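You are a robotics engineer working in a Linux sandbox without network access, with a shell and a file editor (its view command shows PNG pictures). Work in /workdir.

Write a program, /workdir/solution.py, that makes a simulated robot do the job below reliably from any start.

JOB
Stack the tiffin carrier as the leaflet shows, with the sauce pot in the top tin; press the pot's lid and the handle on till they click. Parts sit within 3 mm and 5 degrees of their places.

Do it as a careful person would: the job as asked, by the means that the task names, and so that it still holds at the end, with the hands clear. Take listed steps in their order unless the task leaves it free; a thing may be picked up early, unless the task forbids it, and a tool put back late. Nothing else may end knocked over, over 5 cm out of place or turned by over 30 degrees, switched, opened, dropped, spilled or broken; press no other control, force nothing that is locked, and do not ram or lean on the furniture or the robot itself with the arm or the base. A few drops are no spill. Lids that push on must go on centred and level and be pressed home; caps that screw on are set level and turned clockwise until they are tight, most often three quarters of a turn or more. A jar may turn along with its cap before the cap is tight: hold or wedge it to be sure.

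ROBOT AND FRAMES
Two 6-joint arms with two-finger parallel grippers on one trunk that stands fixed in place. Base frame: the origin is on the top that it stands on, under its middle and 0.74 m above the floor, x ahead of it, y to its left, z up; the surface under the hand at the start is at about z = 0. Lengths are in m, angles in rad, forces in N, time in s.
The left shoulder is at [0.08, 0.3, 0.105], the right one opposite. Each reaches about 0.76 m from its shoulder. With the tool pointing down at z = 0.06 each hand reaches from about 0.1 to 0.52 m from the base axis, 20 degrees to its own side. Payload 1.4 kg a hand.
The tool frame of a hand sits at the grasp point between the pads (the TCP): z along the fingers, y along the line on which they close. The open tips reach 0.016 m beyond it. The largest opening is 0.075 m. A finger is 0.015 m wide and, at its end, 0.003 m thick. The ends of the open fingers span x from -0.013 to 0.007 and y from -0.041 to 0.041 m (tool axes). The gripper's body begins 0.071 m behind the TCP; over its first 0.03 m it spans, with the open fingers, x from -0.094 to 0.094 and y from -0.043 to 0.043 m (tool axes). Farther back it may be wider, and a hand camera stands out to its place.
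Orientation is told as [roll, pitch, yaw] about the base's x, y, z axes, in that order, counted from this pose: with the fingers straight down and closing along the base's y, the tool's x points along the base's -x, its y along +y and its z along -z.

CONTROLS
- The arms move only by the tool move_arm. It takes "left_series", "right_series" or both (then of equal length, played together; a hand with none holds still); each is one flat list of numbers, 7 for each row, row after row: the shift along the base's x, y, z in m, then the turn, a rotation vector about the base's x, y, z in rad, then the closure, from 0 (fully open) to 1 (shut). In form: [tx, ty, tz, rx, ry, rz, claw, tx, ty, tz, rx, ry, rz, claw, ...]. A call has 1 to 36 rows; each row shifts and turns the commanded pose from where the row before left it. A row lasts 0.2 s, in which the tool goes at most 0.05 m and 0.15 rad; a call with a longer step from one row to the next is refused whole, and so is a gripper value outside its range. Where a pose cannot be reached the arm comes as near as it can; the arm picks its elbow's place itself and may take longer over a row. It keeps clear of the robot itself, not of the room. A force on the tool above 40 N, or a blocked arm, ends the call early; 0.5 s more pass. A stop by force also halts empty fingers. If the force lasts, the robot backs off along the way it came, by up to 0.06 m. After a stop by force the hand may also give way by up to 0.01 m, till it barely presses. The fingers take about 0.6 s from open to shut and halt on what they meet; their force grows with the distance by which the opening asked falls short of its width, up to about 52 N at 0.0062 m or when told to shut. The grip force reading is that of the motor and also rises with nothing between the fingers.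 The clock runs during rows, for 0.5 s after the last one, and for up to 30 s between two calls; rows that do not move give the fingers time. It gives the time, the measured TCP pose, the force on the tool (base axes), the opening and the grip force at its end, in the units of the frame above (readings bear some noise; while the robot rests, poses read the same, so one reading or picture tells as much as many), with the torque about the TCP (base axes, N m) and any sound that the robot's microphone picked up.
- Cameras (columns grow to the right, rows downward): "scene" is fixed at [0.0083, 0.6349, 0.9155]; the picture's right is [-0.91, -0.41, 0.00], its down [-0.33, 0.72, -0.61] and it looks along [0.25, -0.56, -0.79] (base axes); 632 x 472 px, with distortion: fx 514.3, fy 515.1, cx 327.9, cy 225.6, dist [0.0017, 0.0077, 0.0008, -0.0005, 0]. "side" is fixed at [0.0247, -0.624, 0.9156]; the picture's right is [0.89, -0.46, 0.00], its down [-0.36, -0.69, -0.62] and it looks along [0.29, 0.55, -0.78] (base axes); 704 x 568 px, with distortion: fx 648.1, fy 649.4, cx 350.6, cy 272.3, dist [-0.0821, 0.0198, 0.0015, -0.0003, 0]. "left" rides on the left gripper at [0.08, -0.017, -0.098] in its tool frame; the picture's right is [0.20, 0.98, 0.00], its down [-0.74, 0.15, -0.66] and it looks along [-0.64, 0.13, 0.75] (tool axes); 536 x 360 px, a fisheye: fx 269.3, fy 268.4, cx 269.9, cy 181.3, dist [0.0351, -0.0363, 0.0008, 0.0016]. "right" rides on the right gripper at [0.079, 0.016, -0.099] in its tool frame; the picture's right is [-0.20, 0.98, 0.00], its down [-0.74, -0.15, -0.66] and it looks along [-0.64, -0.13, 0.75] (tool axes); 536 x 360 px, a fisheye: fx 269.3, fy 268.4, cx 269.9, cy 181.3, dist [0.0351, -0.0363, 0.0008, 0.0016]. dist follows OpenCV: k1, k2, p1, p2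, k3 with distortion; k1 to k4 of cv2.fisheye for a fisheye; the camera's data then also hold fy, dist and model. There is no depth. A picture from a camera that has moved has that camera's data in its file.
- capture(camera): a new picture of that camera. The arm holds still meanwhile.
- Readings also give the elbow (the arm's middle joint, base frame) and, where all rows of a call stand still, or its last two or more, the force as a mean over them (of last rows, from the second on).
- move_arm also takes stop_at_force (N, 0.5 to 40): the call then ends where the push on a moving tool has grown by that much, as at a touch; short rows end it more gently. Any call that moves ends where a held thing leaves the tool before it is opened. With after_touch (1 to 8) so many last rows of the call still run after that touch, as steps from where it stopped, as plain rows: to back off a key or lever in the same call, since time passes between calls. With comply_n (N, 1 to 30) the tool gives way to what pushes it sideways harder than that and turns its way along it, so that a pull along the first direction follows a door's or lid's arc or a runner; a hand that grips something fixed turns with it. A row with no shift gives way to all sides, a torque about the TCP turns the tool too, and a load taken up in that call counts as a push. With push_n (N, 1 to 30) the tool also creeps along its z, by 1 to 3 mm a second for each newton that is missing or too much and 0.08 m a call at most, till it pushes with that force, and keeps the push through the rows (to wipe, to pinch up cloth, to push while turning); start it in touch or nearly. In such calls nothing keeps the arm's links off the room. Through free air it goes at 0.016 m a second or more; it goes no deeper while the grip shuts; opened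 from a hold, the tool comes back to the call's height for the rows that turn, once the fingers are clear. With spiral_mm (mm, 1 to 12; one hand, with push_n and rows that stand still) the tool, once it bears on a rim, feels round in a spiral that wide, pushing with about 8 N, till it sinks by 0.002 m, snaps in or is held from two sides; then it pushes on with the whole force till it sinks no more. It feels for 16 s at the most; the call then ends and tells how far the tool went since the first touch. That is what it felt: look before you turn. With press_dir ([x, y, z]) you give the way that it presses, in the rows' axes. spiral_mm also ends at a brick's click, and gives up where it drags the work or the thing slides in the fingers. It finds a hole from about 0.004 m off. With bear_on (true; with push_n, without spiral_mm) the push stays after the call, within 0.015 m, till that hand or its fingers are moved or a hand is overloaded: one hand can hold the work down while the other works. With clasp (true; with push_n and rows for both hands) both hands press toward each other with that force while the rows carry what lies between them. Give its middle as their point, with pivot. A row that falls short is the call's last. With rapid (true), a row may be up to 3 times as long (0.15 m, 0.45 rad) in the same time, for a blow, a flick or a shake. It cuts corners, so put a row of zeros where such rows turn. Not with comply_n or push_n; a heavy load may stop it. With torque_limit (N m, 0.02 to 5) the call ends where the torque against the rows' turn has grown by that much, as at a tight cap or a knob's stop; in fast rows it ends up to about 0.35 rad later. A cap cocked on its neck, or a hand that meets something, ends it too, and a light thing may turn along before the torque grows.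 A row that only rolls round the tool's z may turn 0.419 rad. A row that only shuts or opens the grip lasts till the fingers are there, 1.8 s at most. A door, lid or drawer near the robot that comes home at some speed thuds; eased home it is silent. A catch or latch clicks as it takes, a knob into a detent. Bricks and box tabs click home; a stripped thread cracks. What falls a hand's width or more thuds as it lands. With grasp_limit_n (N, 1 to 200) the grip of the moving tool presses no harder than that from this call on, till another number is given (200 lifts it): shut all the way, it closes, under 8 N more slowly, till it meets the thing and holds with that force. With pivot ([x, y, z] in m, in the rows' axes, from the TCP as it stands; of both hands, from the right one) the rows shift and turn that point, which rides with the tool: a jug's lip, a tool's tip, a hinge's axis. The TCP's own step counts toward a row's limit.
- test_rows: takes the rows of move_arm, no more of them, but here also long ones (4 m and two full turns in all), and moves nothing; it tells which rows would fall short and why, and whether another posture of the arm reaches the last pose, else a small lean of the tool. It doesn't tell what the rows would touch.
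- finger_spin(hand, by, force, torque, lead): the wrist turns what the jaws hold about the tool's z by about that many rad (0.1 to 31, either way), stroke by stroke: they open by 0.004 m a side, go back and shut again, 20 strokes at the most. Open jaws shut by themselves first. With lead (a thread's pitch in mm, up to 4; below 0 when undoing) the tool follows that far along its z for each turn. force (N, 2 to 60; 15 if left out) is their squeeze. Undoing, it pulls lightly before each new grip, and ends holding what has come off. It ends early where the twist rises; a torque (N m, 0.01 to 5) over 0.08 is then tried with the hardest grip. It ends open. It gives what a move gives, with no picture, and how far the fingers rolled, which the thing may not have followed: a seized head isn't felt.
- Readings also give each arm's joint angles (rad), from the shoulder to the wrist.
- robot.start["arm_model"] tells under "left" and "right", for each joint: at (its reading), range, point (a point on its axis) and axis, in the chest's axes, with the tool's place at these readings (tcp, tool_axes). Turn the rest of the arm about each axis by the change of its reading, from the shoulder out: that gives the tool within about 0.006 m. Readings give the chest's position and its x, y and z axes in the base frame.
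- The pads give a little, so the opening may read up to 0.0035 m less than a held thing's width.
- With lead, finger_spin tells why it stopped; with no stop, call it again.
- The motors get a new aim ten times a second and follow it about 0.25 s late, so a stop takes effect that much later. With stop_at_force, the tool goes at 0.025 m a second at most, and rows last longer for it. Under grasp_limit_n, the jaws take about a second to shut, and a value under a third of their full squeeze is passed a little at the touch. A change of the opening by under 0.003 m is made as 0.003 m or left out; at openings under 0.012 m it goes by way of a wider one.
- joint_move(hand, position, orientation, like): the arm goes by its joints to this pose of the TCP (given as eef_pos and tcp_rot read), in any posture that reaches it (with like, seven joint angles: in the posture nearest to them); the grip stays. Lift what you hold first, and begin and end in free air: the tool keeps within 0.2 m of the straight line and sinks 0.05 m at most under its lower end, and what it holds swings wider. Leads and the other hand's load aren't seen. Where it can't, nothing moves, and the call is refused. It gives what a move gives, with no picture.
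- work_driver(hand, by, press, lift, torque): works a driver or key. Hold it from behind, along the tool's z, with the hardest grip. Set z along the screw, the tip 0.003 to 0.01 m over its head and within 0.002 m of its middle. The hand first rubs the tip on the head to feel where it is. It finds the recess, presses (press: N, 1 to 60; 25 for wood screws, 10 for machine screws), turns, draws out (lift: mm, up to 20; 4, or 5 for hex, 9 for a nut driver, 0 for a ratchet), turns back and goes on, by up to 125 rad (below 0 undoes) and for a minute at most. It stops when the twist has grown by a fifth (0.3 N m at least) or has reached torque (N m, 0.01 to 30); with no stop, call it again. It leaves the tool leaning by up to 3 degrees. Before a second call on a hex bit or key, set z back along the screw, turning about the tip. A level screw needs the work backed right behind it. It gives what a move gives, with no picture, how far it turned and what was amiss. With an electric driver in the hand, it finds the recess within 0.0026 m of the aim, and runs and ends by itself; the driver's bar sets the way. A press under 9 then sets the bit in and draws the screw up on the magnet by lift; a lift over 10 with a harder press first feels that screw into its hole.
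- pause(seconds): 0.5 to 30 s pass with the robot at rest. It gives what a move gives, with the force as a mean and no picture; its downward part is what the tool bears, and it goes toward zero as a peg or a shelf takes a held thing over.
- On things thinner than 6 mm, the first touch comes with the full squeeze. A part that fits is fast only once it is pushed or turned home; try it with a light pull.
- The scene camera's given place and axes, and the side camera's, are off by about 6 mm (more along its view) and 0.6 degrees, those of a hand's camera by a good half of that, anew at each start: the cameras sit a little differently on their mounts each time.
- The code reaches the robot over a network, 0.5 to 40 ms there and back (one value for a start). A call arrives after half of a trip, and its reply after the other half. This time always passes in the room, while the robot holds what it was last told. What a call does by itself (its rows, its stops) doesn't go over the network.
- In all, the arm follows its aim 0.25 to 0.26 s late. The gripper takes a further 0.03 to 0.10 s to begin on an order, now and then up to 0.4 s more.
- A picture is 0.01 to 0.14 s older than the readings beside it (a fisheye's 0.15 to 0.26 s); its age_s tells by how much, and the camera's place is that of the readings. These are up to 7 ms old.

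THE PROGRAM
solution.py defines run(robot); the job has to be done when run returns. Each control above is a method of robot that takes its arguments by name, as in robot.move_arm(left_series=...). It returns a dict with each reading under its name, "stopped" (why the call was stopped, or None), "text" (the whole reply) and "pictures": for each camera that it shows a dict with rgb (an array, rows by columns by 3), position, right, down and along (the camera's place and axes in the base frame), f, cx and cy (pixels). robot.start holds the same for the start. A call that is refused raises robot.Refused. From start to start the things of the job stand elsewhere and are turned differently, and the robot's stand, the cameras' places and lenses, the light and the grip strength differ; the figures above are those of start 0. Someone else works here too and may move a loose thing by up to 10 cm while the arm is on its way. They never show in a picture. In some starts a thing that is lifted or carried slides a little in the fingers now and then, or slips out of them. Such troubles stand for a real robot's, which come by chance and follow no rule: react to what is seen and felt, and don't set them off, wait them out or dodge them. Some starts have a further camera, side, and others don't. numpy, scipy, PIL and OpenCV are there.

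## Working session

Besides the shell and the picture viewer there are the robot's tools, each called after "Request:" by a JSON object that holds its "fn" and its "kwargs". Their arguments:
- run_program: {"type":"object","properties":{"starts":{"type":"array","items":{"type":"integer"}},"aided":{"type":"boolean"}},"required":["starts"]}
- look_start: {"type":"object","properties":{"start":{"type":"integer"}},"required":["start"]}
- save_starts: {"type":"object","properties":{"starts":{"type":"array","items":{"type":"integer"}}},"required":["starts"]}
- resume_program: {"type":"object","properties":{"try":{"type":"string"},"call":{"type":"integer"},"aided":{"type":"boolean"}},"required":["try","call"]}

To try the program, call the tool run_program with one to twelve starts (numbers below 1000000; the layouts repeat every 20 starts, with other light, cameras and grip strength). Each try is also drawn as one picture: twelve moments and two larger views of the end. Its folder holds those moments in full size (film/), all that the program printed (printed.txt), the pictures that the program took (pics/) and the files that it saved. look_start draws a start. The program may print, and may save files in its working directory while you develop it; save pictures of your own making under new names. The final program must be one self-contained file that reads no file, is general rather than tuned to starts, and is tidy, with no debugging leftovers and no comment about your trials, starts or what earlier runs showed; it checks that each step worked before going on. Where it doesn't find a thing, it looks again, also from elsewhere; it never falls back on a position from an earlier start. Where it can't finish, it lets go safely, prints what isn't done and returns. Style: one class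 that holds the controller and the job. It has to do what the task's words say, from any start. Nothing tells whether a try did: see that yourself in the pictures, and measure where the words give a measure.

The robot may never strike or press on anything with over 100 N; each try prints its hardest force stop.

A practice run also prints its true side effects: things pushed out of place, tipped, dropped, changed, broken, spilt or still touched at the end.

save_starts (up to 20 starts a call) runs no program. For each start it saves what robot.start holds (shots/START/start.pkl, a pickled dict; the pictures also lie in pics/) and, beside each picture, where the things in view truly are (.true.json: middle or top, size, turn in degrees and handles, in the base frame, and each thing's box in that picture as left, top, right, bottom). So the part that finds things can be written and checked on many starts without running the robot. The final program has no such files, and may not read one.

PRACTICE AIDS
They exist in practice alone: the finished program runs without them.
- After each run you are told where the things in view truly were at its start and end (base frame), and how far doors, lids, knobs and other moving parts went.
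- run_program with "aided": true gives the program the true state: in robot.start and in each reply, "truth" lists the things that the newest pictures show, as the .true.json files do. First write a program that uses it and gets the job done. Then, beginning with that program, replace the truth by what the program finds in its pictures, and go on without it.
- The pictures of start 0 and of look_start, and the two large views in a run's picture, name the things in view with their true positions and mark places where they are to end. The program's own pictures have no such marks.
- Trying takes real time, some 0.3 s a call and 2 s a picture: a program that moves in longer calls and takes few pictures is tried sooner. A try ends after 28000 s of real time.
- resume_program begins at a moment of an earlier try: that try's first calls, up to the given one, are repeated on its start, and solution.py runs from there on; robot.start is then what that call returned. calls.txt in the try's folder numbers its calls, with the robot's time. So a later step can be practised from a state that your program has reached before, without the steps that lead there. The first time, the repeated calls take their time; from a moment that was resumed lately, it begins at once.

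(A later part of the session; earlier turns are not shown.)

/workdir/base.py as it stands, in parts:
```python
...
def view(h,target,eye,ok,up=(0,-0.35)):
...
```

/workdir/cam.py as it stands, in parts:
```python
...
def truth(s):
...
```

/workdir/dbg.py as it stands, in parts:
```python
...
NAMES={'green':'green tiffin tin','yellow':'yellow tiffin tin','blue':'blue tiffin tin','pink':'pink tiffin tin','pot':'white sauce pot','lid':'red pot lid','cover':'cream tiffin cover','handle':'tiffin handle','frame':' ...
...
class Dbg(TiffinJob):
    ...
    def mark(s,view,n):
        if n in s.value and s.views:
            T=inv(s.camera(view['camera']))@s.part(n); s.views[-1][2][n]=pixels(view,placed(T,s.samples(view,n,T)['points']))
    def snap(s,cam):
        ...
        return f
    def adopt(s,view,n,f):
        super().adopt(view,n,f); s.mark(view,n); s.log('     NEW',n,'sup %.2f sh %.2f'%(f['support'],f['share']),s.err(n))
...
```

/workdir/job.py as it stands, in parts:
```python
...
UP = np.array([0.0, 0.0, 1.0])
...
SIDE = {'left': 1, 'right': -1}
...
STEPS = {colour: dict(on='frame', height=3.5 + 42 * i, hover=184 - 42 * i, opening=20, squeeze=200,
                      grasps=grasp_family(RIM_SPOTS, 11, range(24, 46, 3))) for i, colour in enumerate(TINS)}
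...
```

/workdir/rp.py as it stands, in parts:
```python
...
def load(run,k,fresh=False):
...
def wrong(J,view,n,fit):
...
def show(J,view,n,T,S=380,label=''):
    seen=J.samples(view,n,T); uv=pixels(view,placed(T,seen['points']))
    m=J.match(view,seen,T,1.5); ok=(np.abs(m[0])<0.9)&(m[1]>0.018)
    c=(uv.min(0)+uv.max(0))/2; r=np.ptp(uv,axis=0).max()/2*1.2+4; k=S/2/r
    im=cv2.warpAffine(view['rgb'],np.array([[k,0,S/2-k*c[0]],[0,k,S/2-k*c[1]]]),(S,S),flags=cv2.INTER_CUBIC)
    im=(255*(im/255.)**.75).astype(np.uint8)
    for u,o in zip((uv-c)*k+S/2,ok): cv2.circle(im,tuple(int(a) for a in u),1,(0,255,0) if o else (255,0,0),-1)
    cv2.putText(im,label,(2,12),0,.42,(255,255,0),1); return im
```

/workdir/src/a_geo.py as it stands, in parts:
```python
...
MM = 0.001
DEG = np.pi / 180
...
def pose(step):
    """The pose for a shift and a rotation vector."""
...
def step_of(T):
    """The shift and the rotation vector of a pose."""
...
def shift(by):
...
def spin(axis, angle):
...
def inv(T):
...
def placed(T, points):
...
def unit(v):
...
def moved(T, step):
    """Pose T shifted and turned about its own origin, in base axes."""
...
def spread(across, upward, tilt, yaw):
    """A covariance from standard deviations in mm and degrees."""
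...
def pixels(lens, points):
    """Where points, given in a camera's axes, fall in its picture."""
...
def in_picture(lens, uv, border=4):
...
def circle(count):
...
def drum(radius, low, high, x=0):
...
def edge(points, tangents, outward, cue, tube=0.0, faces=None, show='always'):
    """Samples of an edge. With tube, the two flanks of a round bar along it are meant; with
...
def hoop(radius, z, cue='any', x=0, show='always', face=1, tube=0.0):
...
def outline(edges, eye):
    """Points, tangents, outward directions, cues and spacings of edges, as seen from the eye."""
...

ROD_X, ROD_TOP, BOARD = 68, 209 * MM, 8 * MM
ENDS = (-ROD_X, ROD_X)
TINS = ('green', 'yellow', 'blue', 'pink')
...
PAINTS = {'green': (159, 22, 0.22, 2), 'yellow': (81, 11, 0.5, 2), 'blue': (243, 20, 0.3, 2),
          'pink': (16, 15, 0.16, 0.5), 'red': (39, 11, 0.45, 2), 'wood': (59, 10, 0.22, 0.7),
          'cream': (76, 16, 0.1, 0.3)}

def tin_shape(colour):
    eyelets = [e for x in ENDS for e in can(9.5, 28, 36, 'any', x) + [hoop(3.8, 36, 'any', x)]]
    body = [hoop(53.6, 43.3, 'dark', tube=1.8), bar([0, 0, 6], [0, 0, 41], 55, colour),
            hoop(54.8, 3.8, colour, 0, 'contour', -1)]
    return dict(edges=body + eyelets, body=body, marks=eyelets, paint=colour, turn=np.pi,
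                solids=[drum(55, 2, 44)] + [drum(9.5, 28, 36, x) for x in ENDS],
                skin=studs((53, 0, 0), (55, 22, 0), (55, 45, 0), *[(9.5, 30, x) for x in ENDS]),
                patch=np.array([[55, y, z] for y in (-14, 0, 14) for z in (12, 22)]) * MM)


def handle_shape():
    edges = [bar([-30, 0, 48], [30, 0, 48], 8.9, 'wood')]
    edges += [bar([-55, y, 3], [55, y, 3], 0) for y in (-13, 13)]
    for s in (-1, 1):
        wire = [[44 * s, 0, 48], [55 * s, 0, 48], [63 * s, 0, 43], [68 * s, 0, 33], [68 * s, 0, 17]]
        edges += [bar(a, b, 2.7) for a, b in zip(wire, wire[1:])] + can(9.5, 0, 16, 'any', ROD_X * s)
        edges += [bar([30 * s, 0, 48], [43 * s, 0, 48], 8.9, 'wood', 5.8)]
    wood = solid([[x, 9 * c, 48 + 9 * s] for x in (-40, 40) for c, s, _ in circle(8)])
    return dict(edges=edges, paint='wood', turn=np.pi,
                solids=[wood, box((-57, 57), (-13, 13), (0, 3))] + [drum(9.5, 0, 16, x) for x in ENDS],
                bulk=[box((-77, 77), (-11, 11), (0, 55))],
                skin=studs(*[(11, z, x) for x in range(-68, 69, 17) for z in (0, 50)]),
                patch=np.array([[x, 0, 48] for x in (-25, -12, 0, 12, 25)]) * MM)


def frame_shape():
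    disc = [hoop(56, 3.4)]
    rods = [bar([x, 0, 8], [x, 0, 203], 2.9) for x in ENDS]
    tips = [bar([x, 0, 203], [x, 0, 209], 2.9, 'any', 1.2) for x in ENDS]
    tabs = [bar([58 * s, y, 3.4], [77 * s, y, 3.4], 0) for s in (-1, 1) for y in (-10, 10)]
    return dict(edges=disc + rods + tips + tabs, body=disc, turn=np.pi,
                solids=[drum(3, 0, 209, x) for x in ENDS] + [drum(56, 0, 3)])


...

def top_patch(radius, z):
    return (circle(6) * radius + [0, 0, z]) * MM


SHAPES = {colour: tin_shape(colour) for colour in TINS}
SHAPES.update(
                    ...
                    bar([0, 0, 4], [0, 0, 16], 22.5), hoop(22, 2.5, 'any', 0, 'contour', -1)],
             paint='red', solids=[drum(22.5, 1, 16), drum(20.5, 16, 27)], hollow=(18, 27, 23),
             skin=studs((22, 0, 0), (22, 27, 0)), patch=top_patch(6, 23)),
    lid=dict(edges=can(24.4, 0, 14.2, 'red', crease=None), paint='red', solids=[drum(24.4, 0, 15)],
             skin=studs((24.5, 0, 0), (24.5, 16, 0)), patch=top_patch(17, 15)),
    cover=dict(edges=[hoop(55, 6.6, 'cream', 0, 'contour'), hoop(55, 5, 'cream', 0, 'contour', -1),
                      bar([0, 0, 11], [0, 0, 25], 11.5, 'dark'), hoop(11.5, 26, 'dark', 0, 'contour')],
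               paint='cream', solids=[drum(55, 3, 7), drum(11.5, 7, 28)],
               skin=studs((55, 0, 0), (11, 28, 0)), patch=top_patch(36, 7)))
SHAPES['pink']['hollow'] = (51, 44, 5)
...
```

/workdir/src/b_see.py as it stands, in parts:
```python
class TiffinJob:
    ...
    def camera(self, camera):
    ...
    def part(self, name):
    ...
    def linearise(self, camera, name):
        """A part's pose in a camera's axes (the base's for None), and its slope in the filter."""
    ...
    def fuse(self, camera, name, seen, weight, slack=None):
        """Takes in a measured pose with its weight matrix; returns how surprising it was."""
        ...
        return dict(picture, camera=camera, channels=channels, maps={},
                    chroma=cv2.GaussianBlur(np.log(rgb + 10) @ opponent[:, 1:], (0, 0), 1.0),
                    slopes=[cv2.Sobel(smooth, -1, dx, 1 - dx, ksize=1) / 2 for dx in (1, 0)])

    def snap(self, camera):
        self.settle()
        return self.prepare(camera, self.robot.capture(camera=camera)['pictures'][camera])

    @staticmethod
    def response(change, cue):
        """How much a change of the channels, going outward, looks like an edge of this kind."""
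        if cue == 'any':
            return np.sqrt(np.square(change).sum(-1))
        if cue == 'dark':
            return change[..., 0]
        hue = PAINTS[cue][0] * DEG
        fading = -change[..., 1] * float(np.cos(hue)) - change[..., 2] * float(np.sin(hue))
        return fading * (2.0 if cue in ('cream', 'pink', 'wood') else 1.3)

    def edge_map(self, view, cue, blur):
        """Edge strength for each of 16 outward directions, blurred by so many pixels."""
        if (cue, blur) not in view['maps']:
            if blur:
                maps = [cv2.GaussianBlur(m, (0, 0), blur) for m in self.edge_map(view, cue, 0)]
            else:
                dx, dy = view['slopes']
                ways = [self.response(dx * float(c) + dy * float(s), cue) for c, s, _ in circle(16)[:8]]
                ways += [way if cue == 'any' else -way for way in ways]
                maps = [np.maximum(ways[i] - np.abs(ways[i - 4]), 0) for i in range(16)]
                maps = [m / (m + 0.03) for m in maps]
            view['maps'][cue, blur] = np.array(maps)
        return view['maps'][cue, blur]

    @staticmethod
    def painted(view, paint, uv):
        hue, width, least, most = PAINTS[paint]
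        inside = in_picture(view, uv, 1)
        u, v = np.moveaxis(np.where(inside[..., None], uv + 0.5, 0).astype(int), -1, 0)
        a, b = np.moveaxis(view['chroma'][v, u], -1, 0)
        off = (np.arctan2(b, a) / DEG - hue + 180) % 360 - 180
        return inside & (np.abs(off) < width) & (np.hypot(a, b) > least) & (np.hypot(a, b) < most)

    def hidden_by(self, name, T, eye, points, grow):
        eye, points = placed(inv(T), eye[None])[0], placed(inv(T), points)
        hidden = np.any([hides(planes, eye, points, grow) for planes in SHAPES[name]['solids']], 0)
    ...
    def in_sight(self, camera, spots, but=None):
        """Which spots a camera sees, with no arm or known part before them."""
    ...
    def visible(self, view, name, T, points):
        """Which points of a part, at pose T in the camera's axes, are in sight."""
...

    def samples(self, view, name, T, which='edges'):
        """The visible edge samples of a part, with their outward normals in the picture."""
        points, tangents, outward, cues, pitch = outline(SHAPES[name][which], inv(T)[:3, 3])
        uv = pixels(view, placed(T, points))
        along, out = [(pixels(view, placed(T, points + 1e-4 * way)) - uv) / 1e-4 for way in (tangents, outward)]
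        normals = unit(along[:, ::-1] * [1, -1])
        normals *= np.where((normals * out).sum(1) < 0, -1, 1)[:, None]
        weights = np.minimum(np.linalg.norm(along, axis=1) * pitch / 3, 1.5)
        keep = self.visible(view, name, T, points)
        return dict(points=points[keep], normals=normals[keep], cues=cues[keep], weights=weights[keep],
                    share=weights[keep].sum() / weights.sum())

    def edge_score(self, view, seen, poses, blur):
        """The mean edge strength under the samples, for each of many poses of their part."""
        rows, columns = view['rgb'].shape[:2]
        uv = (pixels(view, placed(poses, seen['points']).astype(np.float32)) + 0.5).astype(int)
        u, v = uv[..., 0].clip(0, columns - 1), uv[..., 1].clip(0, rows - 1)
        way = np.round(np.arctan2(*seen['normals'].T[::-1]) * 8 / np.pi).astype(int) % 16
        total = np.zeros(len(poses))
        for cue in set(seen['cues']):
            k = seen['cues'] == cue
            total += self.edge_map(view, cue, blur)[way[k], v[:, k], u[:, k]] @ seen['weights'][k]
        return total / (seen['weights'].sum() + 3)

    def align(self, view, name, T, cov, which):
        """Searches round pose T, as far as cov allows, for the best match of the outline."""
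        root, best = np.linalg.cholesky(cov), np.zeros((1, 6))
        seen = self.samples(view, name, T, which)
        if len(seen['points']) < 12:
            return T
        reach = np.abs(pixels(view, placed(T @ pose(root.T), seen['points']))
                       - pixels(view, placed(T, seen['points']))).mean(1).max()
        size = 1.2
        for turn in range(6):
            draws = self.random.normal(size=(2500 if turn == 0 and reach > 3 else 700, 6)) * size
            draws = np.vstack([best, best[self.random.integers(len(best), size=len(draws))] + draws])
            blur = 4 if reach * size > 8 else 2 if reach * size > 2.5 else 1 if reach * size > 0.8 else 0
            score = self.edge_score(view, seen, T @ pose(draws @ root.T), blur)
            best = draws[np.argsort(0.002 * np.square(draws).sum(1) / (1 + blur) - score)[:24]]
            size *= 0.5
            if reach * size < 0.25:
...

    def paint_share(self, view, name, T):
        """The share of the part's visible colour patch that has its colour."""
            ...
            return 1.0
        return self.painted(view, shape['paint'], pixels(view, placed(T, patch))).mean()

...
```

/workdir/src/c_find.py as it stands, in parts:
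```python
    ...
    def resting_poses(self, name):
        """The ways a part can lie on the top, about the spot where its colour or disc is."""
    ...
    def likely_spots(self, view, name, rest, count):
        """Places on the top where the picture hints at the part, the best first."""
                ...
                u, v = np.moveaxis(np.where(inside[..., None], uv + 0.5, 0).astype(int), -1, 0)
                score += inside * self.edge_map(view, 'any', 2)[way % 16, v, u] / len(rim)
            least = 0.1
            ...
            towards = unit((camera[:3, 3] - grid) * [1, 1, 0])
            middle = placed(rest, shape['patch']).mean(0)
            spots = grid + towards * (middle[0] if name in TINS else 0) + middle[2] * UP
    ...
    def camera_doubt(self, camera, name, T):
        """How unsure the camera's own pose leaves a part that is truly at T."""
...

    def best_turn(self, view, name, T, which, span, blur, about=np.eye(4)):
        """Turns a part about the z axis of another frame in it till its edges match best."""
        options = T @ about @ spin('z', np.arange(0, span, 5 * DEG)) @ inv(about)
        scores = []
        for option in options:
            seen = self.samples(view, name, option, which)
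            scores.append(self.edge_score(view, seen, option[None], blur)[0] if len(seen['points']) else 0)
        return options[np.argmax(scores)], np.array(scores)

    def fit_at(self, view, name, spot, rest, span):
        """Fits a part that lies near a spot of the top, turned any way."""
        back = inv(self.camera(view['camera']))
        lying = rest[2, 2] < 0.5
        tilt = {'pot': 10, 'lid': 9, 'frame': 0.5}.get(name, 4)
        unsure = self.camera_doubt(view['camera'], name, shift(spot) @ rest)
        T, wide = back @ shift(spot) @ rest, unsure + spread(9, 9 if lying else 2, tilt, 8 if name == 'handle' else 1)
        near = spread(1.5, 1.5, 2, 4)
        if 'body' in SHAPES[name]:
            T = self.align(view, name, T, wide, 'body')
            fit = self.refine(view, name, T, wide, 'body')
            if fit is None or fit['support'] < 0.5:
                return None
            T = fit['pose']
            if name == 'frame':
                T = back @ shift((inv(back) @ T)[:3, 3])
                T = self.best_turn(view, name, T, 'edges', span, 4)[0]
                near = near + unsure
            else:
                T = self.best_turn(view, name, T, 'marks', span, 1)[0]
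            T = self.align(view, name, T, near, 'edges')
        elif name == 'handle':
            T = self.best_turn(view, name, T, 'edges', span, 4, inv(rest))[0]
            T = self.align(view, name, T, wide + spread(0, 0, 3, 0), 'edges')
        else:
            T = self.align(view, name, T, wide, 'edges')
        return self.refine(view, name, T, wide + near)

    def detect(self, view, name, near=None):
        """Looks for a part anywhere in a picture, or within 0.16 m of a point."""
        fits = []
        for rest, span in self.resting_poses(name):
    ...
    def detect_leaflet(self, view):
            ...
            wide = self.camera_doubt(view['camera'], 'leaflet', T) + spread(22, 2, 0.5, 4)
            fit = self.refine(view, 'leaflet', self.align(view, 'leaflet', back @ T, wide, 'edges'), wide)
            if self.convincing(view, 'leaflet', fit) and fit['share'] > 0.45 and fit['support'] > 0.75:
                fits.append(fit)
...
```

View /workdir/v/a.png

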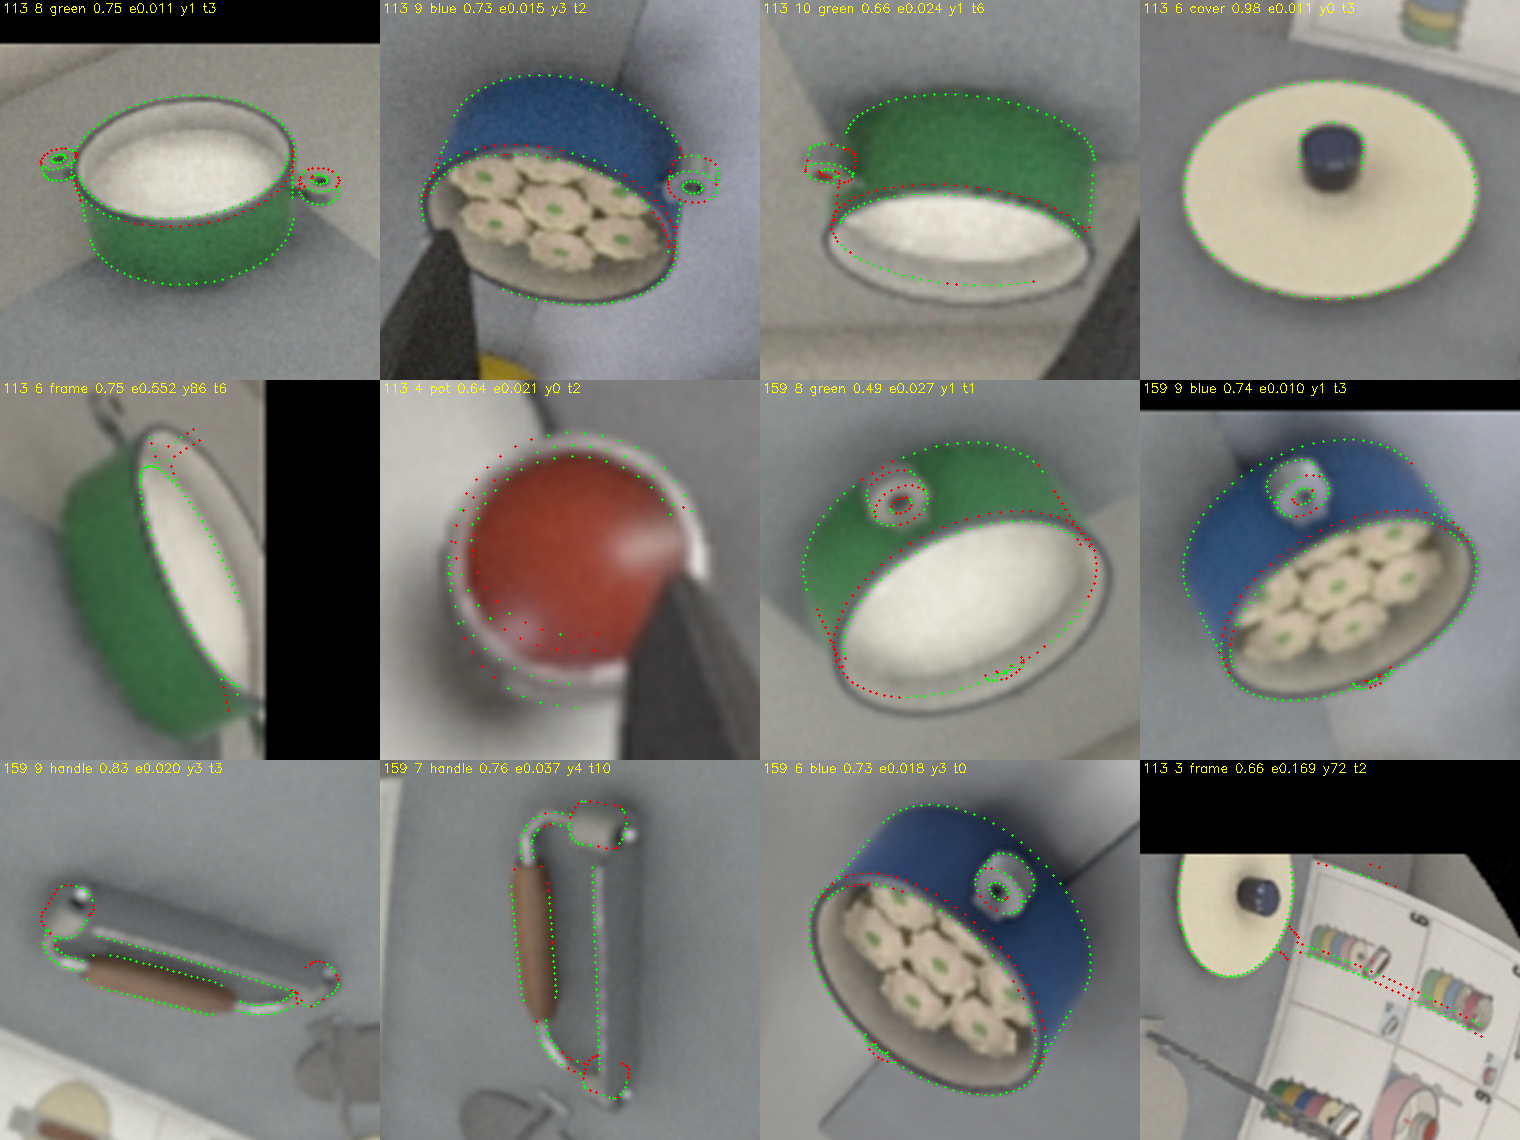

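```bash
cd /workdir && python3 - <<'E'
s=open('src/b_see.py').read()
a=s.index("    @staticmethod\n    def response"); b=s.index("    @staticmethod\n    def painted")
s=s[:a]+'''    @staticmethod
    def response(change, cue):
        """How much a change of the channels, going outward, looks like an edge of this kind."""
        if cue == 'any':
            return np.sqrt(np.square(change).sum(-1))
        dark, _, paint = cue.rpartition(' on ')
        if paint == 'dark':
            return change[..., 0]
        hue = PAINTS[paint][0] * DEG
        gain = change[..., 1] * float(np.cos(hue)) + change[..., 2] * float(np.sin(hue))
        if dark:
            return change[..., 0] + np.maximum(gain, 0)
        return -gain * (2.0 if paint in ('cream', 'pink', 'wood') else 1.3)

    def edge_map(self, view, cue, blur):
        """Edge strength, up to 255, for each of 16 outward directions, blurred by so many pixels."""
        if (cue, blur) not in view['maps']:
            if blur:
                maps = [cv2.GaussianBlur(m, (0, 0), blur) for m in self.edge_map(view, cue, 0)]
            else:
                dx, dy = view['slopes']
                ways = [self.response(dx * float(c) + dy * float(s), cue) for c, s, _ in circle(16)]
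                maps = [np.maximum(ways[i] - 1.5 * np.maximum(ways[i - 4], ways[i - 12]), 0) for i in range(16)]
                maps = [(255 * m / (m + 0.025)).astype(np.uint8) for m in maps]
            view['maps'][cue, blur] = np.array(maps)
        return view['maps'][cue, blur]

'''+s[b:]
a=s.index("    def samples(self"); b=s.index("    def paint_share")
s=s[:a]+'''    def samples(self, view, name, T, which='edges'):
        """The visible edge samples of a part: pixels, outward normals, and how the pixels move with it."""
        points, tangents, outward, cues, pitch = outline(SHAPES[name][which], inv(T)[:3, 3])
        uv = pixels(view, placed(T @ pose(np.vstack([np.zeros(6), np.eye(6) * 1e-5])), points))
        motion = np.moveaxis(uv[1:] - uv[0], 0, -1) / 1e-5
        along, out = [(motion[..., :3] @ way[..., None])[..., 0] for way in (tangents, outward)]
        normals = unit(along[:, ::-1] * [1, -1])
        normals *= np.where((normals * out).sum(1) < 0, -1, 1)[:, None]
        weights = np.minimum(np.linalg.norm(along, axis=1) * pitch / 3, 1.5)
        keep = self.visible(view, name, T, points)
        return dict(uv=uv[0][keep], motion=motion[keep], normals=normals[keep], cues=cues[keep],
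                    slope=(normals[:, None] @ motion)[keep, 0], weights=weights[keep],
                    share=weights[keep].sum() / weights.sum())

    def edge_score(self, view, seen, steps, blur):
        """The mean edge strength under the samples, for each of many small moves of their part."""
        rows, columns = view['rgb'].shape[:2]
        way = np.round(np.arctan2(*seen['normals'].T[::-1]) * 8 / np.pi).astype(int) % 16
        total, thin = np.zeros(len(steps)), 1 + len(way) // 150
        for cue in sorted(set(seen['cues'])):
            k = np.flatnonzero(seen['cues'] == cue)[::thin]
            u, v = [(steps @ seen['motion'][k, i].T + seen['uv'][k, i] + 0.5).astype(int).clip(0, size - 1)
                    for i, size in enumerate((columns, rows))]
            total += self.edge_map(view, cue, blur)[way[k], v, u] @ seen['weights'][k]
        return total * thin / 255 / (seen['weights'].sum() + 3)

    def align(self, view, name, T, cov, which='edges', tries=1):
        """Searches round pose T, as far as cov allows, and yields good matches of the outline."""
        seen, prior = self.samples(view, name, T, which), inv(cov)
        if len(seen['uv']) < 12:
            return

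        def draw(seen, about, cov, count, blur):
            steps = self.random.normal(size=(count, 6)) @ np.linalg.cholesky(cov).T
            steps[0] = 0
            odds = 0.004 * (((steps + about) @ prior) * (steps + about)).sum(1) / (1 + blur)
            return steps[np.argsort(odds - self.edge_score(view, seen, steps, blur))]

        reach = np.sqrt(((seen['slope'] @ cov) * seen['slope']).sum(1).mean())
        blur = 3 if reach > 8 else 2 if reach > 2.5 else 1
        starts = draw(seen, np.zeros(6), 1.4 * cov, int(np.clip(1500 * reach, 1000, 9000)), blur)[:400]
        for _ in range(tries):
            best = T @ pose(starts[0])
            for size, sharper in ((2.5, 2), (1.6, 1), (1.0, 1), (0.5, 0))[2 * (blur == 1):]:
                local = self.samples(view, name, best, which) if size in (2.5, 1.0) else local
                if len(local['uv']) < 12:
                    break
                tight = inv(prior + 6 * local['slope'].T @ local['slope'] / len(local['uv']) / size ** 2 / 2)
                step = draw(local, step_of(inv(T) @ best), tight, 900, sharper)[:3].mean(0)
                best, local = best @ pose(step), dict(local, uv=local['uv'] + local['motion'] @ step)
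            else:
                yield best
            for taken in (starts[0], step_of(inv(T) @ best)):
                starts = starts[np.square((starts - taken) @ seen['slope'].T).mean(1) > 2.5 ** 2]
            if not len(starts):
                return

    def match(self, view, seen, reach):
        """For each sample, the offset of the best edge along its normal, its strength, and
        whether it runs the right way."""
        normals, tangents = seen['normals'][:, None], seen['normals'][:, None, ::-1] * [1, -1]
        offsets = np.arange(-reach - 1, reach + 1.01, 0.25)
        line = seen['uv'][:, None] + normals * offsets[:, None]
        lines = [cv2.remap(view['channels'], (line + k * tangents).astype(np.float32), None,
                           cv2.INTER_LINEAR, borderMode=cv2.BORDER_REPLICATE) for k in (-1.2, 0, 1.2)]
        profile, offsets = sum(lines) / 3, offsets[4:-4]
        change, askew = (profile[:, 6:] - profile[:, :-6]) / 1.5, (lines[2] - lines[0])[:, 4:-4] / 2.4
        strength = np.zeros(change.shape[:2])
        for cue in set(seen['cues']):
            strength[seen['cues'] == cue] = self.response(change[seen['cues'] == cue], cue)
        left, middle, right = strength[:, :-2], strength[:, 1:-1], strength[:, 2:]
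        peaks = np.where((middle >= left) & (middle > right), middle, 0).clip(0)
        at = np.arange(len(line)), (np.sqrt(peaks) * np.exp(-0.5 * (offsets / reach) ** 2)).argmax(1)
        bend = np.minimum(left[at] - 2 * middle[at] + right[at], -1e-6)
        true_way = np.linalg.norm(askew[at], axis=1) < 0.45 * np.linalg.norm(change[:, 1:-1][at], axis=1) + 0.004
        return offsets[at[1]] + (0.125 * (left[at] - right[at]) / bend).clip(-0.2, 0.2), peaks[at], true_way

    def support(self, view, seen):
        """The share of the samples that lie on an edge."""
        if not len(seen['uv']):
            return 0.0
        offset, strength, true_way = self.match(view, seen, 1.5)
        return ((np.abs(offset) < 1) & (strength > 0.014) & true_way) @ seen['weights'] / (seen['weights'].sum() + 2)

    def refine(self, view, name, T, cov, which='edges'):
        """Fits the outline to a fraction of a pixel. Gives the pose, its weight matrix, the share
        of the visible outline that lies on an edge and the share that is visible."""
        start, prior = T, inv(cov)
        for reach in (2.5, 2.0, 1.5):
            seen = self.samples(view, name, T, which)
            if len(seen['uv']) < 12:
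                return None
            offset, strength, true_way = self.match(view, seen, reach)
            trust = seen['weights'] * (0.3 + 0.7 * true_way) * strength ** 2 / (strength ** 2 + 0.03 ** 2) / 0.6 ** 2
            change, slope = np.zeros(6), seen['slope']
            for _ in range(5):
                weights = trust / (1 + np.square((offset - slope @ change) / (0.3 * reach))) ** 2
                information, pull = slope.T @ (slope * weights[:, None]), slope.T @ (weights * offset)
                change = np.linalg.solve(information + prior, pull - prior @ step_of(inv(start) @ T))
            last, T = T, T @ pose(change)
        floor = np.sqrt(spread(0.2, 0.2, 0.2, 0.2))
        sizes, ways = np.linalg.eigh(floor @ information @ floor)
        sizes, ways = sizes[sizes > 1e-3], ways[:, sizes > 1e-3]
        free = ways @ (ways.T @ floor @ (pull - information @ change) / sizes)
        return dict(pose=T, measured=last @ pose(change + floor @ free),
                    weight=np.sqrt(sizes / (1 + sizes))[:, None] * ways.T @ inv(floor),
                    support=self.support(view, dict(seen, uv=seen['uv'] + seen['motion'] @ change)),
                    share=seen['share'], length=seen['weights'].sum())

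    def best_fit(self, view, name, T, cov, which='edges', tries=1):
        """The best of several fits near pose T, or None."""
        best = None
        for start in self.align(view, name, T, cov, which, tries):
            fit = self.refine(view, name, start, cov, which)
            if fit and (best is None or fit['support'] > best['support']):
                best = fit
                if fit['support'] > 0.88:
                    break
        return best

'''+s[b:]
a=s.index("    def paint_share")
s=s[:a]+'''    def has_colours(self, view, name, T):
        """Whether the visible patches of a part have the colours that they should."""
        eye = inv(T)[:3, 3]
        for paint, patch in SHAPES[name].get('patches', {}).items():
            if name == 'handle':
                patch = patch + unit((eye - patch) * [0, 1, 1]) * 9 * MM
            else:
                patch = placed(spin('z', np.arctan2(eye[1], eye[0])), patch)
            patch = patch[self.visible(view, name, T, patch)]
            from_above = paint in TINS + ('white',) and np.hypot(*eye[:2]) < patch[:, 0].max(initial=0) + 0.2 * eye[2]
            if len(patch) > 1 and not from_above and self.painted(view, paint, pixels(view, placed(T, patch))).mean() < 0.4:
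                return False
        return True

    def convincing(self, view, name, fit, least):
        return (fit is not None and fit['length'] > 12 and fit['support'] > least
                and self.has_colours(view, name, fit['pose']))

    def track(self, view, name, slack=None, least=0.25):
        """Measures a part near where it is believed to be; slack is how far it may have moved."""
        T, slope = self.linearise(view['camera'], name)
        if self.samples(view, name, T)['share'] < least:
            return None
        near = 2 * slope @ self.cov @ slope.T + spread(0.7, 0.7, 0.7, 0.7)
        fits = []
        for cov in [near] + ([] if slack is None else [near + slack]):
            fit = self.best_fit(view, name, T, cov, tries=3)
            if self.convincing(view, name, fit, 0.55):
                fits.append(fit)
                if fit['support'] > 0.8 and name not in self.holder:
                    break
        if not fits:
            return False
        fit = fits[-1] if fits[-1]['support'] > fits[0]['support'] + 0.02 else fits[0]
        fit['surprise'] = self.fuse(view['camera'], name, fit['measured'], fit['weight'],
                                    spread(2, 2, 2, 2) if slack is None else slack)
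        return fit
'''
a=s.index("    @staticmethod\n    def painted"); b=s.index("    def hidden_by(")
s=s[:a]+'''    @staticmethod
    def painted(view, paint, uv):
        inside = in_picture(view, uv, 1)
        u, v = np.moveaxis(np.where(inside[..., None], uv + 0.5, 0).astype(int), -1, 0)
        if paint == 'dark':
            return inside & (view['channels'][v, u, 0] < 0.75)
        hue, width, least, most = PAINTS[paint]
        a, b = np.moveaxis(view['chroma'][v, u], -1, 0)
        off = (np.arctan2(b, a) / DEG - hue + 180) % 360 - 180
        return inside & (np.abs(off) <= width) & (np.hypot(a, b) >= least) & (np.hypot(a, b) < most)

'''+s[b:]
open('src/b_see.py','w').write(s)

s=open('src/a_geo.py').read()
s=s.replace("'cream': (76, 16, 0.1, 0.3)}","'cream': (76, 16, 0.1, 0.3), 'white': (0, 180, 0, 0.22)}")
s=s.replace("hoop(53.6, 43.3, 'dark', tube=1.8)","hoop(53.6, 43.3, 'dark on ' + colour, tube=1.8)")
s=s.replace("marks=eyelets, paint=colour, turn=np.pi,","marks=eyelets, turn=np.pi,")
s=s.replace("patch=np.array([[55, y, z] for y in (-14, 0, 14) for z in (12, 22)]) * MM)","patches={colour: wall_patch(55, 12, 22)})")
s=s.replace("return dict(edges=edges, paint='wood', turn=np.pi,","return dict(edges=edges, turn=np.pi,")
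s=s.replace("patch=np.array([[x, 0, 48] for x in (-25, -12, 0, 12, 25)]) * MM)","patches={'wood': np.array([[x, 0, 48] for x in (-25, -12, 0, 12, 25)]) * MM})")
s=s.replace("return dict(edges=disc + rods + tips + tabs, body=disc, turn=np.pi,","return dict(edges=disc + rods + tips + tabs, body=disc, marks=rods + tips, turn=np.pi,")
top=s[s.index("def top_patch"):s.index("SHAPES = {")]
s=s.replace(top,"")
s=s.replace("ROD_X, ROD_TOP, BOARD =",top+'''def wall_patch(radius, *heights):
    return np.vstack([circle(24)[[-1, 0, 1]] * radius + [0, 0, z] for z in heights]) * MM


ROD_X, ROD_TOP, BOARD =''')
s=s.replace("paint='red', solids=[drum(22.5","solids=[drum(22.5").replace("patch=top_patch(6, 23))","patches={'red': top_patch(6, 23), 'white': wall_patch(22.5, 7, 13)})")
s=s.replace("paint='red', solids=[drum(24.4","solids=[drum(24.4").replace("patch=top_patch(17, 15))","patches={'red': top_patch(17, 15)})")
s=s.replace("paint='cream', solids","solids").replace("patch=top_patch(36, 7))","patches={'cream': top_patch(36, 7), 'dark': top_patch(6, 28)})")
open('src/a_geo.py','w').write(s)

s=open('src/c_find.py').read()
s=s.replace("score += inside * self.edge_map(view, 'any', 2)[way % 16, v, u] / len(rim)","score += inside * (self.edge_map(view, 'any', 2)[way % 16, v, u] / 255 / len(rim))")
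s=s.replace("""            middle = placed(rest, shape['patch']).mean(0)""","""            paint, patch = next(iter(shape['patches'].items()))
            middle = placed(rest, patch).mean(0)""").replace("self.painted(view, shape['paint'],","self.painted(view, paint,")
a=s.index("    def best_turn"); b=s.index("    def adopt")
s=s[:a]+'''    def best_turn(self, view, name, T, which, span, blur, about=np.eye(4)):
        """Turns a part about the z axis of another frame in it till its edges match best."""
        options = T @ about @ spin('z', np.arange(0, span, 6 * DEG)) @ inv(about)
        scores = []
        for option in options:
            seen = self.samples(view, name, option, which)
            scores.append(self.edge_score(view, seen, np.zeros((1, 6)), blur)[0] * seen['share'] ** 0.2)
        return options[np.argmax(scores)]

    def fit_at(self, view, name, spot, rest, span):
        """Fits a part that the picture shows at a spot of the top, turned any way."""
        back = inv(self.camera(view['camera']))
        T = back @ shift(spot)
        tilt = {'pot': 11, 'lid': 9, 'frame': 0.3, 'handle': 3}.get(name, 4)
        wide = self.camera_doubt(view['camera'], name, shift(spot)) + spread(60, 3, tilt, 5 if name == 'handle' else 1)
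        across = np.linalg.svd(inv(T)[None, :3, 3])[2][1:] @ np.eye(3, 6)
        wide = inv(inv(wide) + across.T @ across / ((10 if name in TINS else 5) * MM) ** 2)
        near, unturned = spread(1.5, 1.5, 2, 4), spread(0, 0, 0, 30)
        if name == 'handle':
            T = self.best_turn(view, name, T @ rest, 'edges', span, 3, inv(rest))
            turn = np.kron(np.eye(2), (inv(T) @ back)[:3, :3])
            return self.best_fit(view, name, T, turn @ wide @ turn.T + spread(2, 2, 2, 2), tries=4)
        if 'body' not in SHAPES[name]:
            return self.best_fit(view, name, T, wide, tries=5)
        fit = self.best_fit(view, name, T, wide, 'body', 4)
        if not self.convincing(view, name, fit, 0.55):
            return None
        if name == 'frame':
            T = self.best_turn(view, name, back @ shift((inv(back) @ fit['pose'])[:3, 3]), 'marks', span, 3)
            turn = np.kron(np.eye(2), (inv(T) @ back)[:3, :3])
            near = turn @ inv(inv(wide + unturned) + fit['weight'].T @ fit['weight'] / 16) @ turn.T
            near[5, :] = near[:, 5] = 0
            return self.best_fit(view, name, T, near + spread(1, 1, 1, 4), tries=4)
        return self.best_fit(view, name, self.best_turn(view, name, fit['pose'], 'marks', span, 1), near)

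    def candidates(self, view, name, near=None):
        for rest, span in self.resting_poses(name):
            for spot in self.likely_spots(view, name, rest, 4 if name == 'frame' else 3):
                if near is None or np.linalg.norm((spot - near)[:2]) < 0.16:
                    fit = self.fit_at(view, name, spot, rest, span)
                    if fit:
                        yield fit

    def detect(self, view, name, near=None):
        """Looks for a part anywhere in a picture, or within 0.16 m of a point."""
        fits = [fit for fit in self.candidates(view, name, near) if self.convincing(view, name, fit, 0.7) and fit['share'] > 0.4]
        if not fits:
            return None
        fit = max(fits, key=lambda f: f['support'] + 0.1 * f['share'])
        self.adopt(view, name, fit)
        return fit

'''+s[b:]
s=s.replace("""            fit = self.refine(view, 'leaflet', self.align(view, 'leaflet', back @ T, wide, 'edges'), wide)
            if self.convincing(view, 'leaflet', fit) and fit['share'] > 0.45 and fit['support'] > 0.75:""","""            fit = self.best_fit(view, 'leaflet', back @ T, wide, tries=2)
            if self.convincing(view, 'leaflet', fit, 0.8) and fit['share'] > 0.45:""")
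open('src/c_find.py','w').write(s)

s=open('rp.py').read()
s=s.replace("uv=pixels(view,placed(T,seen['points']))","uv=seen['uv']").replace("m=J.match(view,seen,T,1.5); ok=(np.abs(m[0])<0.9)&(m[1]>0.018)","m=J.match(view,seen,1.5); ok=(np.abs(m[0])<1)&(m[1]>0.014)&m[2]")
open('rp.py','w').write(s)
s=open('dbg.py').read()
s=s.replace("pixels(view,placed(T,s.samples(view,n,T)['points']))","s.samples(view,n,T)['uv']")
open('dbg.py','w').write(s)
E
./build.sh dbg.py x1.py; export OMP_NUM_THREADS=1; time python3 t.py
```

```text
159 9 blue none
real	0m14.361s
user	0m13.735s
sys	0m0.350s
```

View /workdir/v/a.png

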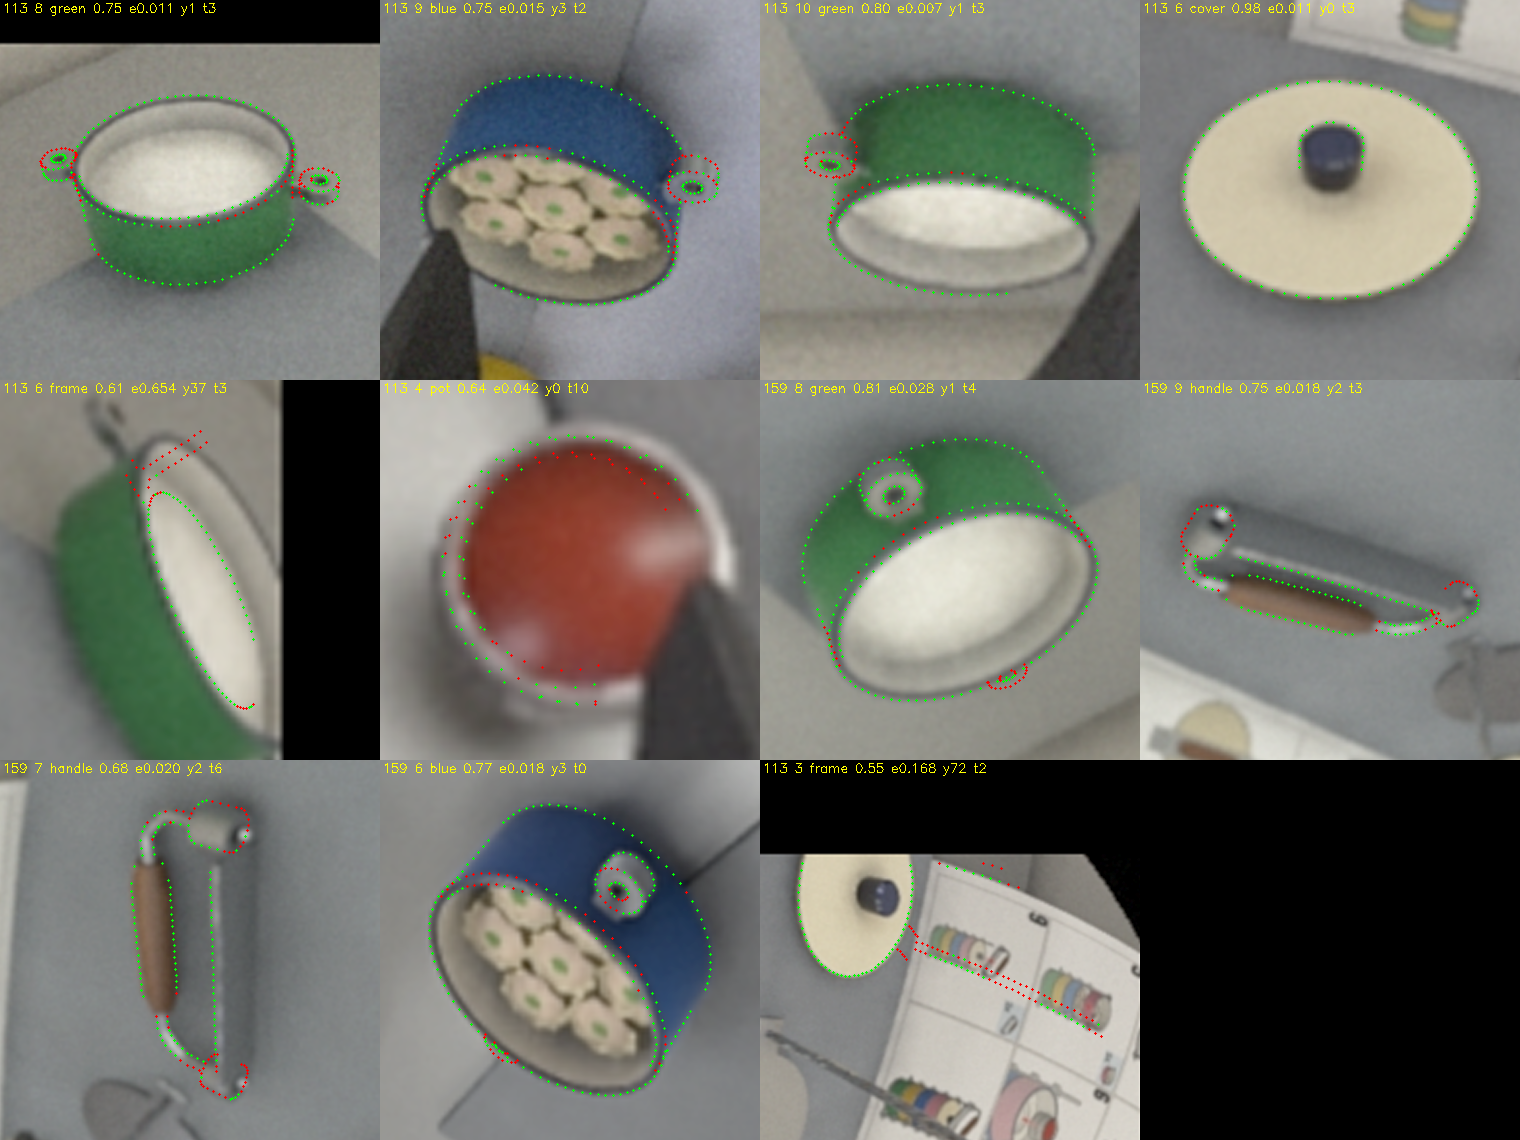

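```bash
cd /workdir && cat > ev.py <<'E'
from rp import *
import multiprocessing as mp
names=sys.argv[2].split(',') if len(sys.argv)>2 else ['frame',*STEPS]
def one(a):
    run,k=a; J,v=load(run,k,True); out=[]
    if v['camera'] not in SIDE: return out
    for n in names:
        if NAMES[n] not in J.truth: continue
        t=J.truth[NAMES[n]]; c=np.array(t['centre'])*[1,1,0]+UP*0.02; eye=J.camera(v['camera'])[:3,3]
        vis=J.in_sight(v['camera'],c+circle(12)*(0.03 if n in('pot','lid') else .06)).mean(); t0=time.time(); C=[]
        for f in J.candidates(v,n):
            e=wrong(J,v,n,f); ms=J.support(v,J.samples(v,n,f['pose'],'marks')) if 'marks' in SHAPES[n] else 1
            ml=J.samples(v,n,f['pose'],'marks')['weights'].sum() if 'marks' in SHAPES[n] else 0
            C.append(dict(sup=f['support'],share=f['share'],col=J.has_colours(v,n,f['pose']),ms=ms,ml=ml,e=e,pose=f['pose'],length=f['length'],d=np.linalg.norm(f['pose'][:3,3]),ok=e[0]<0.055 and e[1]<9 and e[2]<9))
        out.append(dict(run=run,k=k,n=n,vis=vis,d=np.linalg.norm(eye-c),el=np.arcsin(unit(eye-c)[2])/DEG,C=C,t=time.time()-t0))
    return out
if __name__=='__main__':
    jobs=[(os.path.dirname(f),int(f[-7:-4])) for f in sorted(glob.glob(sys.argv[1]+'/s[0-9][0-9][0-9].pkl'))]
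    with mp.Pool(2) as p: R=sum(p.map(one,jobs,4),[])
    pickle.dump(R,open('ev.pkl','wb'))
E
cat > evs.py <<'E'
import pickle,numpy as np
R=pickle.load(open('ev.pkl','rb'))
for n in dict.fromkeys(r['n'] for r in R):
    X=[r for r in R if r['n']==n]; good=[r for r in X if r['vis']>.7 and r['d']<.45 and r['el']<72]
    best=[max([c['sup'] for c in r['C'] if c['ok'] and c['col']],default=0) for r in good]
    print(n,'time %.1f'%np.mean([r['t'] for r in X]),'good views:',' '.join('%.0f'%(100*b) for b in sorted(best)))
    print('    missed',[(r['run'].split('t')[-1],r['k']) for r,b in zip(good,best) if b<.62])
    W=sorted([(c['sup'],c,r) for r in X for c in r['C'] if not c['ok'] and c['col'] and c['share']>.4 and c['length']>12],key=lambda a:-a[0])[:6]
    print('    wrong',' | '.join('%s/%d s%.2f sh%.1f m%.2f d%.2f e%.2f y%.0f t%.0f'%(r['run'].split('t')[-1],r['k'],s,c['share'],c['ms'],c['d'],*c['e']) for s,c,r in W if s>.6))
E
export OMP_NUM_THREADS=1; time python3 ev.py 'runs/008_*' && python3 evs.py
```

```text
frame time 1.3 good views: 0 0 0 0 0 0 0 0 0 74 75 75 76 77 77 77 78 78 79 84 86 87 89 89
    missed [('113', 9), ('14', 3), ('23', 7), ('46', 3), ('46', 5), ('68', 5), ('68', 6), ('68', 7), ('90', 6)]
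    wrong 159/6 s0.81 sh0.5 m0.82 d0.42 e0.01 y62 t1 | 136/4 s0.75 sh0.5 m0.55 d0.39 e0.18 y33 t1 | 23/3 s0.73 sh0.7 m0.83 d0.50 e0.20 y58 t3 | 23/4 s0.69 sh0.7 m0.58 d0.41 e0.37 y4 t3 | 68/6 s0.67 sh0.8 m0.64 d0.40 e0.17 y55 t4 | 159/4 s0.67 sh0.6 m0.64 d0.45 e0.41 y10 t2
green time 0.5 good views: 69 74 75 76 77 78 79 81 82 84 84
    missed []
    wrong 90/9 s0.76 sh0.4 m0.44 d0.46 e0.02 y59 t4 | 90/9 s0.75 sh0.4 m0.43 d0.47 e0.01 y59 t3 | 23/3 s0.73 sh0.4 m0.47 d0.65 e0.03 y9 t3 | 113/6 s0.66 sh0.7 m0.42 d0.67 e0.05 y16 t4
yellow time 0.4 good views: 0 79 79 80 80
    missed [('90', 6)]
    wrong 159/7 s0.70 sh0.7 m0.18 d0.68 e0.02 y52 t3 | 159/7 s0.69 sh0.8 m0.18 d0.68 e0.02 y51 t3 | 159/7 s0.68 sh0.8 m0.15 d0.68 e0.02 y90 t3
blue time 0.5 good views: 0 0 71 75 77 78 78 83 87 88
    missed [('159', 9), ('90', 9)]
    wrong 46/4 s0.76 sh0.7 m0.40 d0.69 e0.09 y2 t3 | 46/4 s0.76 sh0.7 m0.41 d0.69 e0.09 y2 t3 | 46/4 s0.76 sh0.7 m0.40 d0.69 e0.09 y2 t3 | 68/10 s0.68 sh0.4 m0.16 d0.42 e0.01 y46 t3 | 68/10 s0.67 sh0.4 m0.15 d0.42 e0.01 y46 t4 | 68/10 s0.67 sh0.5 m0.07 d0.42 e0.01 y22 t4
pink time 0.4 good views: 0 80 83 83 85 87 88 89 92
    missed [('46', 4)]
    wrong 113/6 s0.71 sh0.5 m0.21 d0.52 e0.02 y32 t2 | 113/6 s0.71 sh0.5 m0.19 d0.52 e0.02 y32 t2 | 113/6 s0.70 sh0.5 m0.16 d0.52 e0.02 y32 t2 | 90/10 s0.66 sh0.7 m0.12 d0.83 e0.04 y14 t12 | 136/10 s0.64 sh0.6 m0.09 d0.88 e0.07 y78 t14 | 90/10 s0.63 sh0.7 m0.15 d0.82 e0.04 y19 t13
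pot time 0.2 good views: 68 73 75 78 79 89 90 95 95
    missed []
    wrong 23/3 s0.71 sh0.8 m1.00 d0.48 e0.56 y0 t4 | 90/9 s0.70 sh0.6 m1.00 d0.52 e0.65 y0 t30 | 23/3 s0.69 sh0.8 m1.00 d0.48 e0.56 y0 t4 | 46/6 s0.68 sh0.5 m1.00 d0.52 e0.05 y0 t12 | 113/5 s0.67 sh0.8 m1.00 d0.64 e0.82 y0 t8 | 23/5 s0.66 sh0.8 m1.00 d0.56 e0.55 y0 t5
lid time 0.1 good views: 0 89 89 89 92 92 93 95 95
    missed [('90', 8)]
    wrong 68/10 s0.96 sh1.0 m1.00 d0.27 e0.02 y0 t13 | 68/10 s0.90 sh1.0 m1.00 d0.27 e0.02 y0 t10 | 46/5 s0.88 sh1.0 m1.00 d0.61 e0.06 y0 t8 | 159/6 s0.87 sh1.0 m1.00 d0.76 e0.06 y0 t2 | 68/5 s0.86 sh1.0 m1.00 d0.72 e0.06 y0 t33 | 46/5 s0.86 sh1.0 m1.00 d0.61 e0.06 y0 t8
cover time 0.4 good views: 0 0 0 0 94 96 97 97 97 97 98 98 98 98 98
    missed [('23', 4), ('46', 4), ('68', 4), ('90', 6)]
    wrong 113/6 s0.86 sh0.5 m1.00 d0.70 e0.61 y0 t1 | 113/3 s0.84 sh0.9 m1.00 d0.33 e0.35 y0 t2 | 113/3 s0.83 sh0.9 m1.00 d0.33 e0.35 y0 t2 | 90/5 s0.82 sh0.6 m1.00 d0.51 e0.51 y0 t8 | 113/5 s0.81 sh1.0 m1.00 d0.39 e0.33 y0 t2 | 113/3 s0.80 sh0.9 m1.00 d0.33 e0.35 y0 t2
handle time 2.1 good views: 59 59 66 66 68 69 69 70 72 73 74 75 76 77
    missed [('23', 9), ('68', 7)]
    wrong 46/4 s0.71 sh0.7 m1.00 d1.03 e0.37 y89 t6 | 136/8 s0.71 sh0.5 m1.00 d0.54 e0.06 y0 t2 | 14/3 s0.69 sh0.5 m1.00 d0.47 e0.16 y32 t20 | 159/7 s0.68 sh0.8 m1.00 d0.34 e0.02 y2 t11 | 46/3 s0.65 sh0.7 m1.00 d0.46 e0.06 y3 t0 | 46/3 s0.64 sh0.7 m1.00 d0.47 e0.06 y3 t0
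real	2m39.605s
user	4m55.137s
sys	0m1.271s
```

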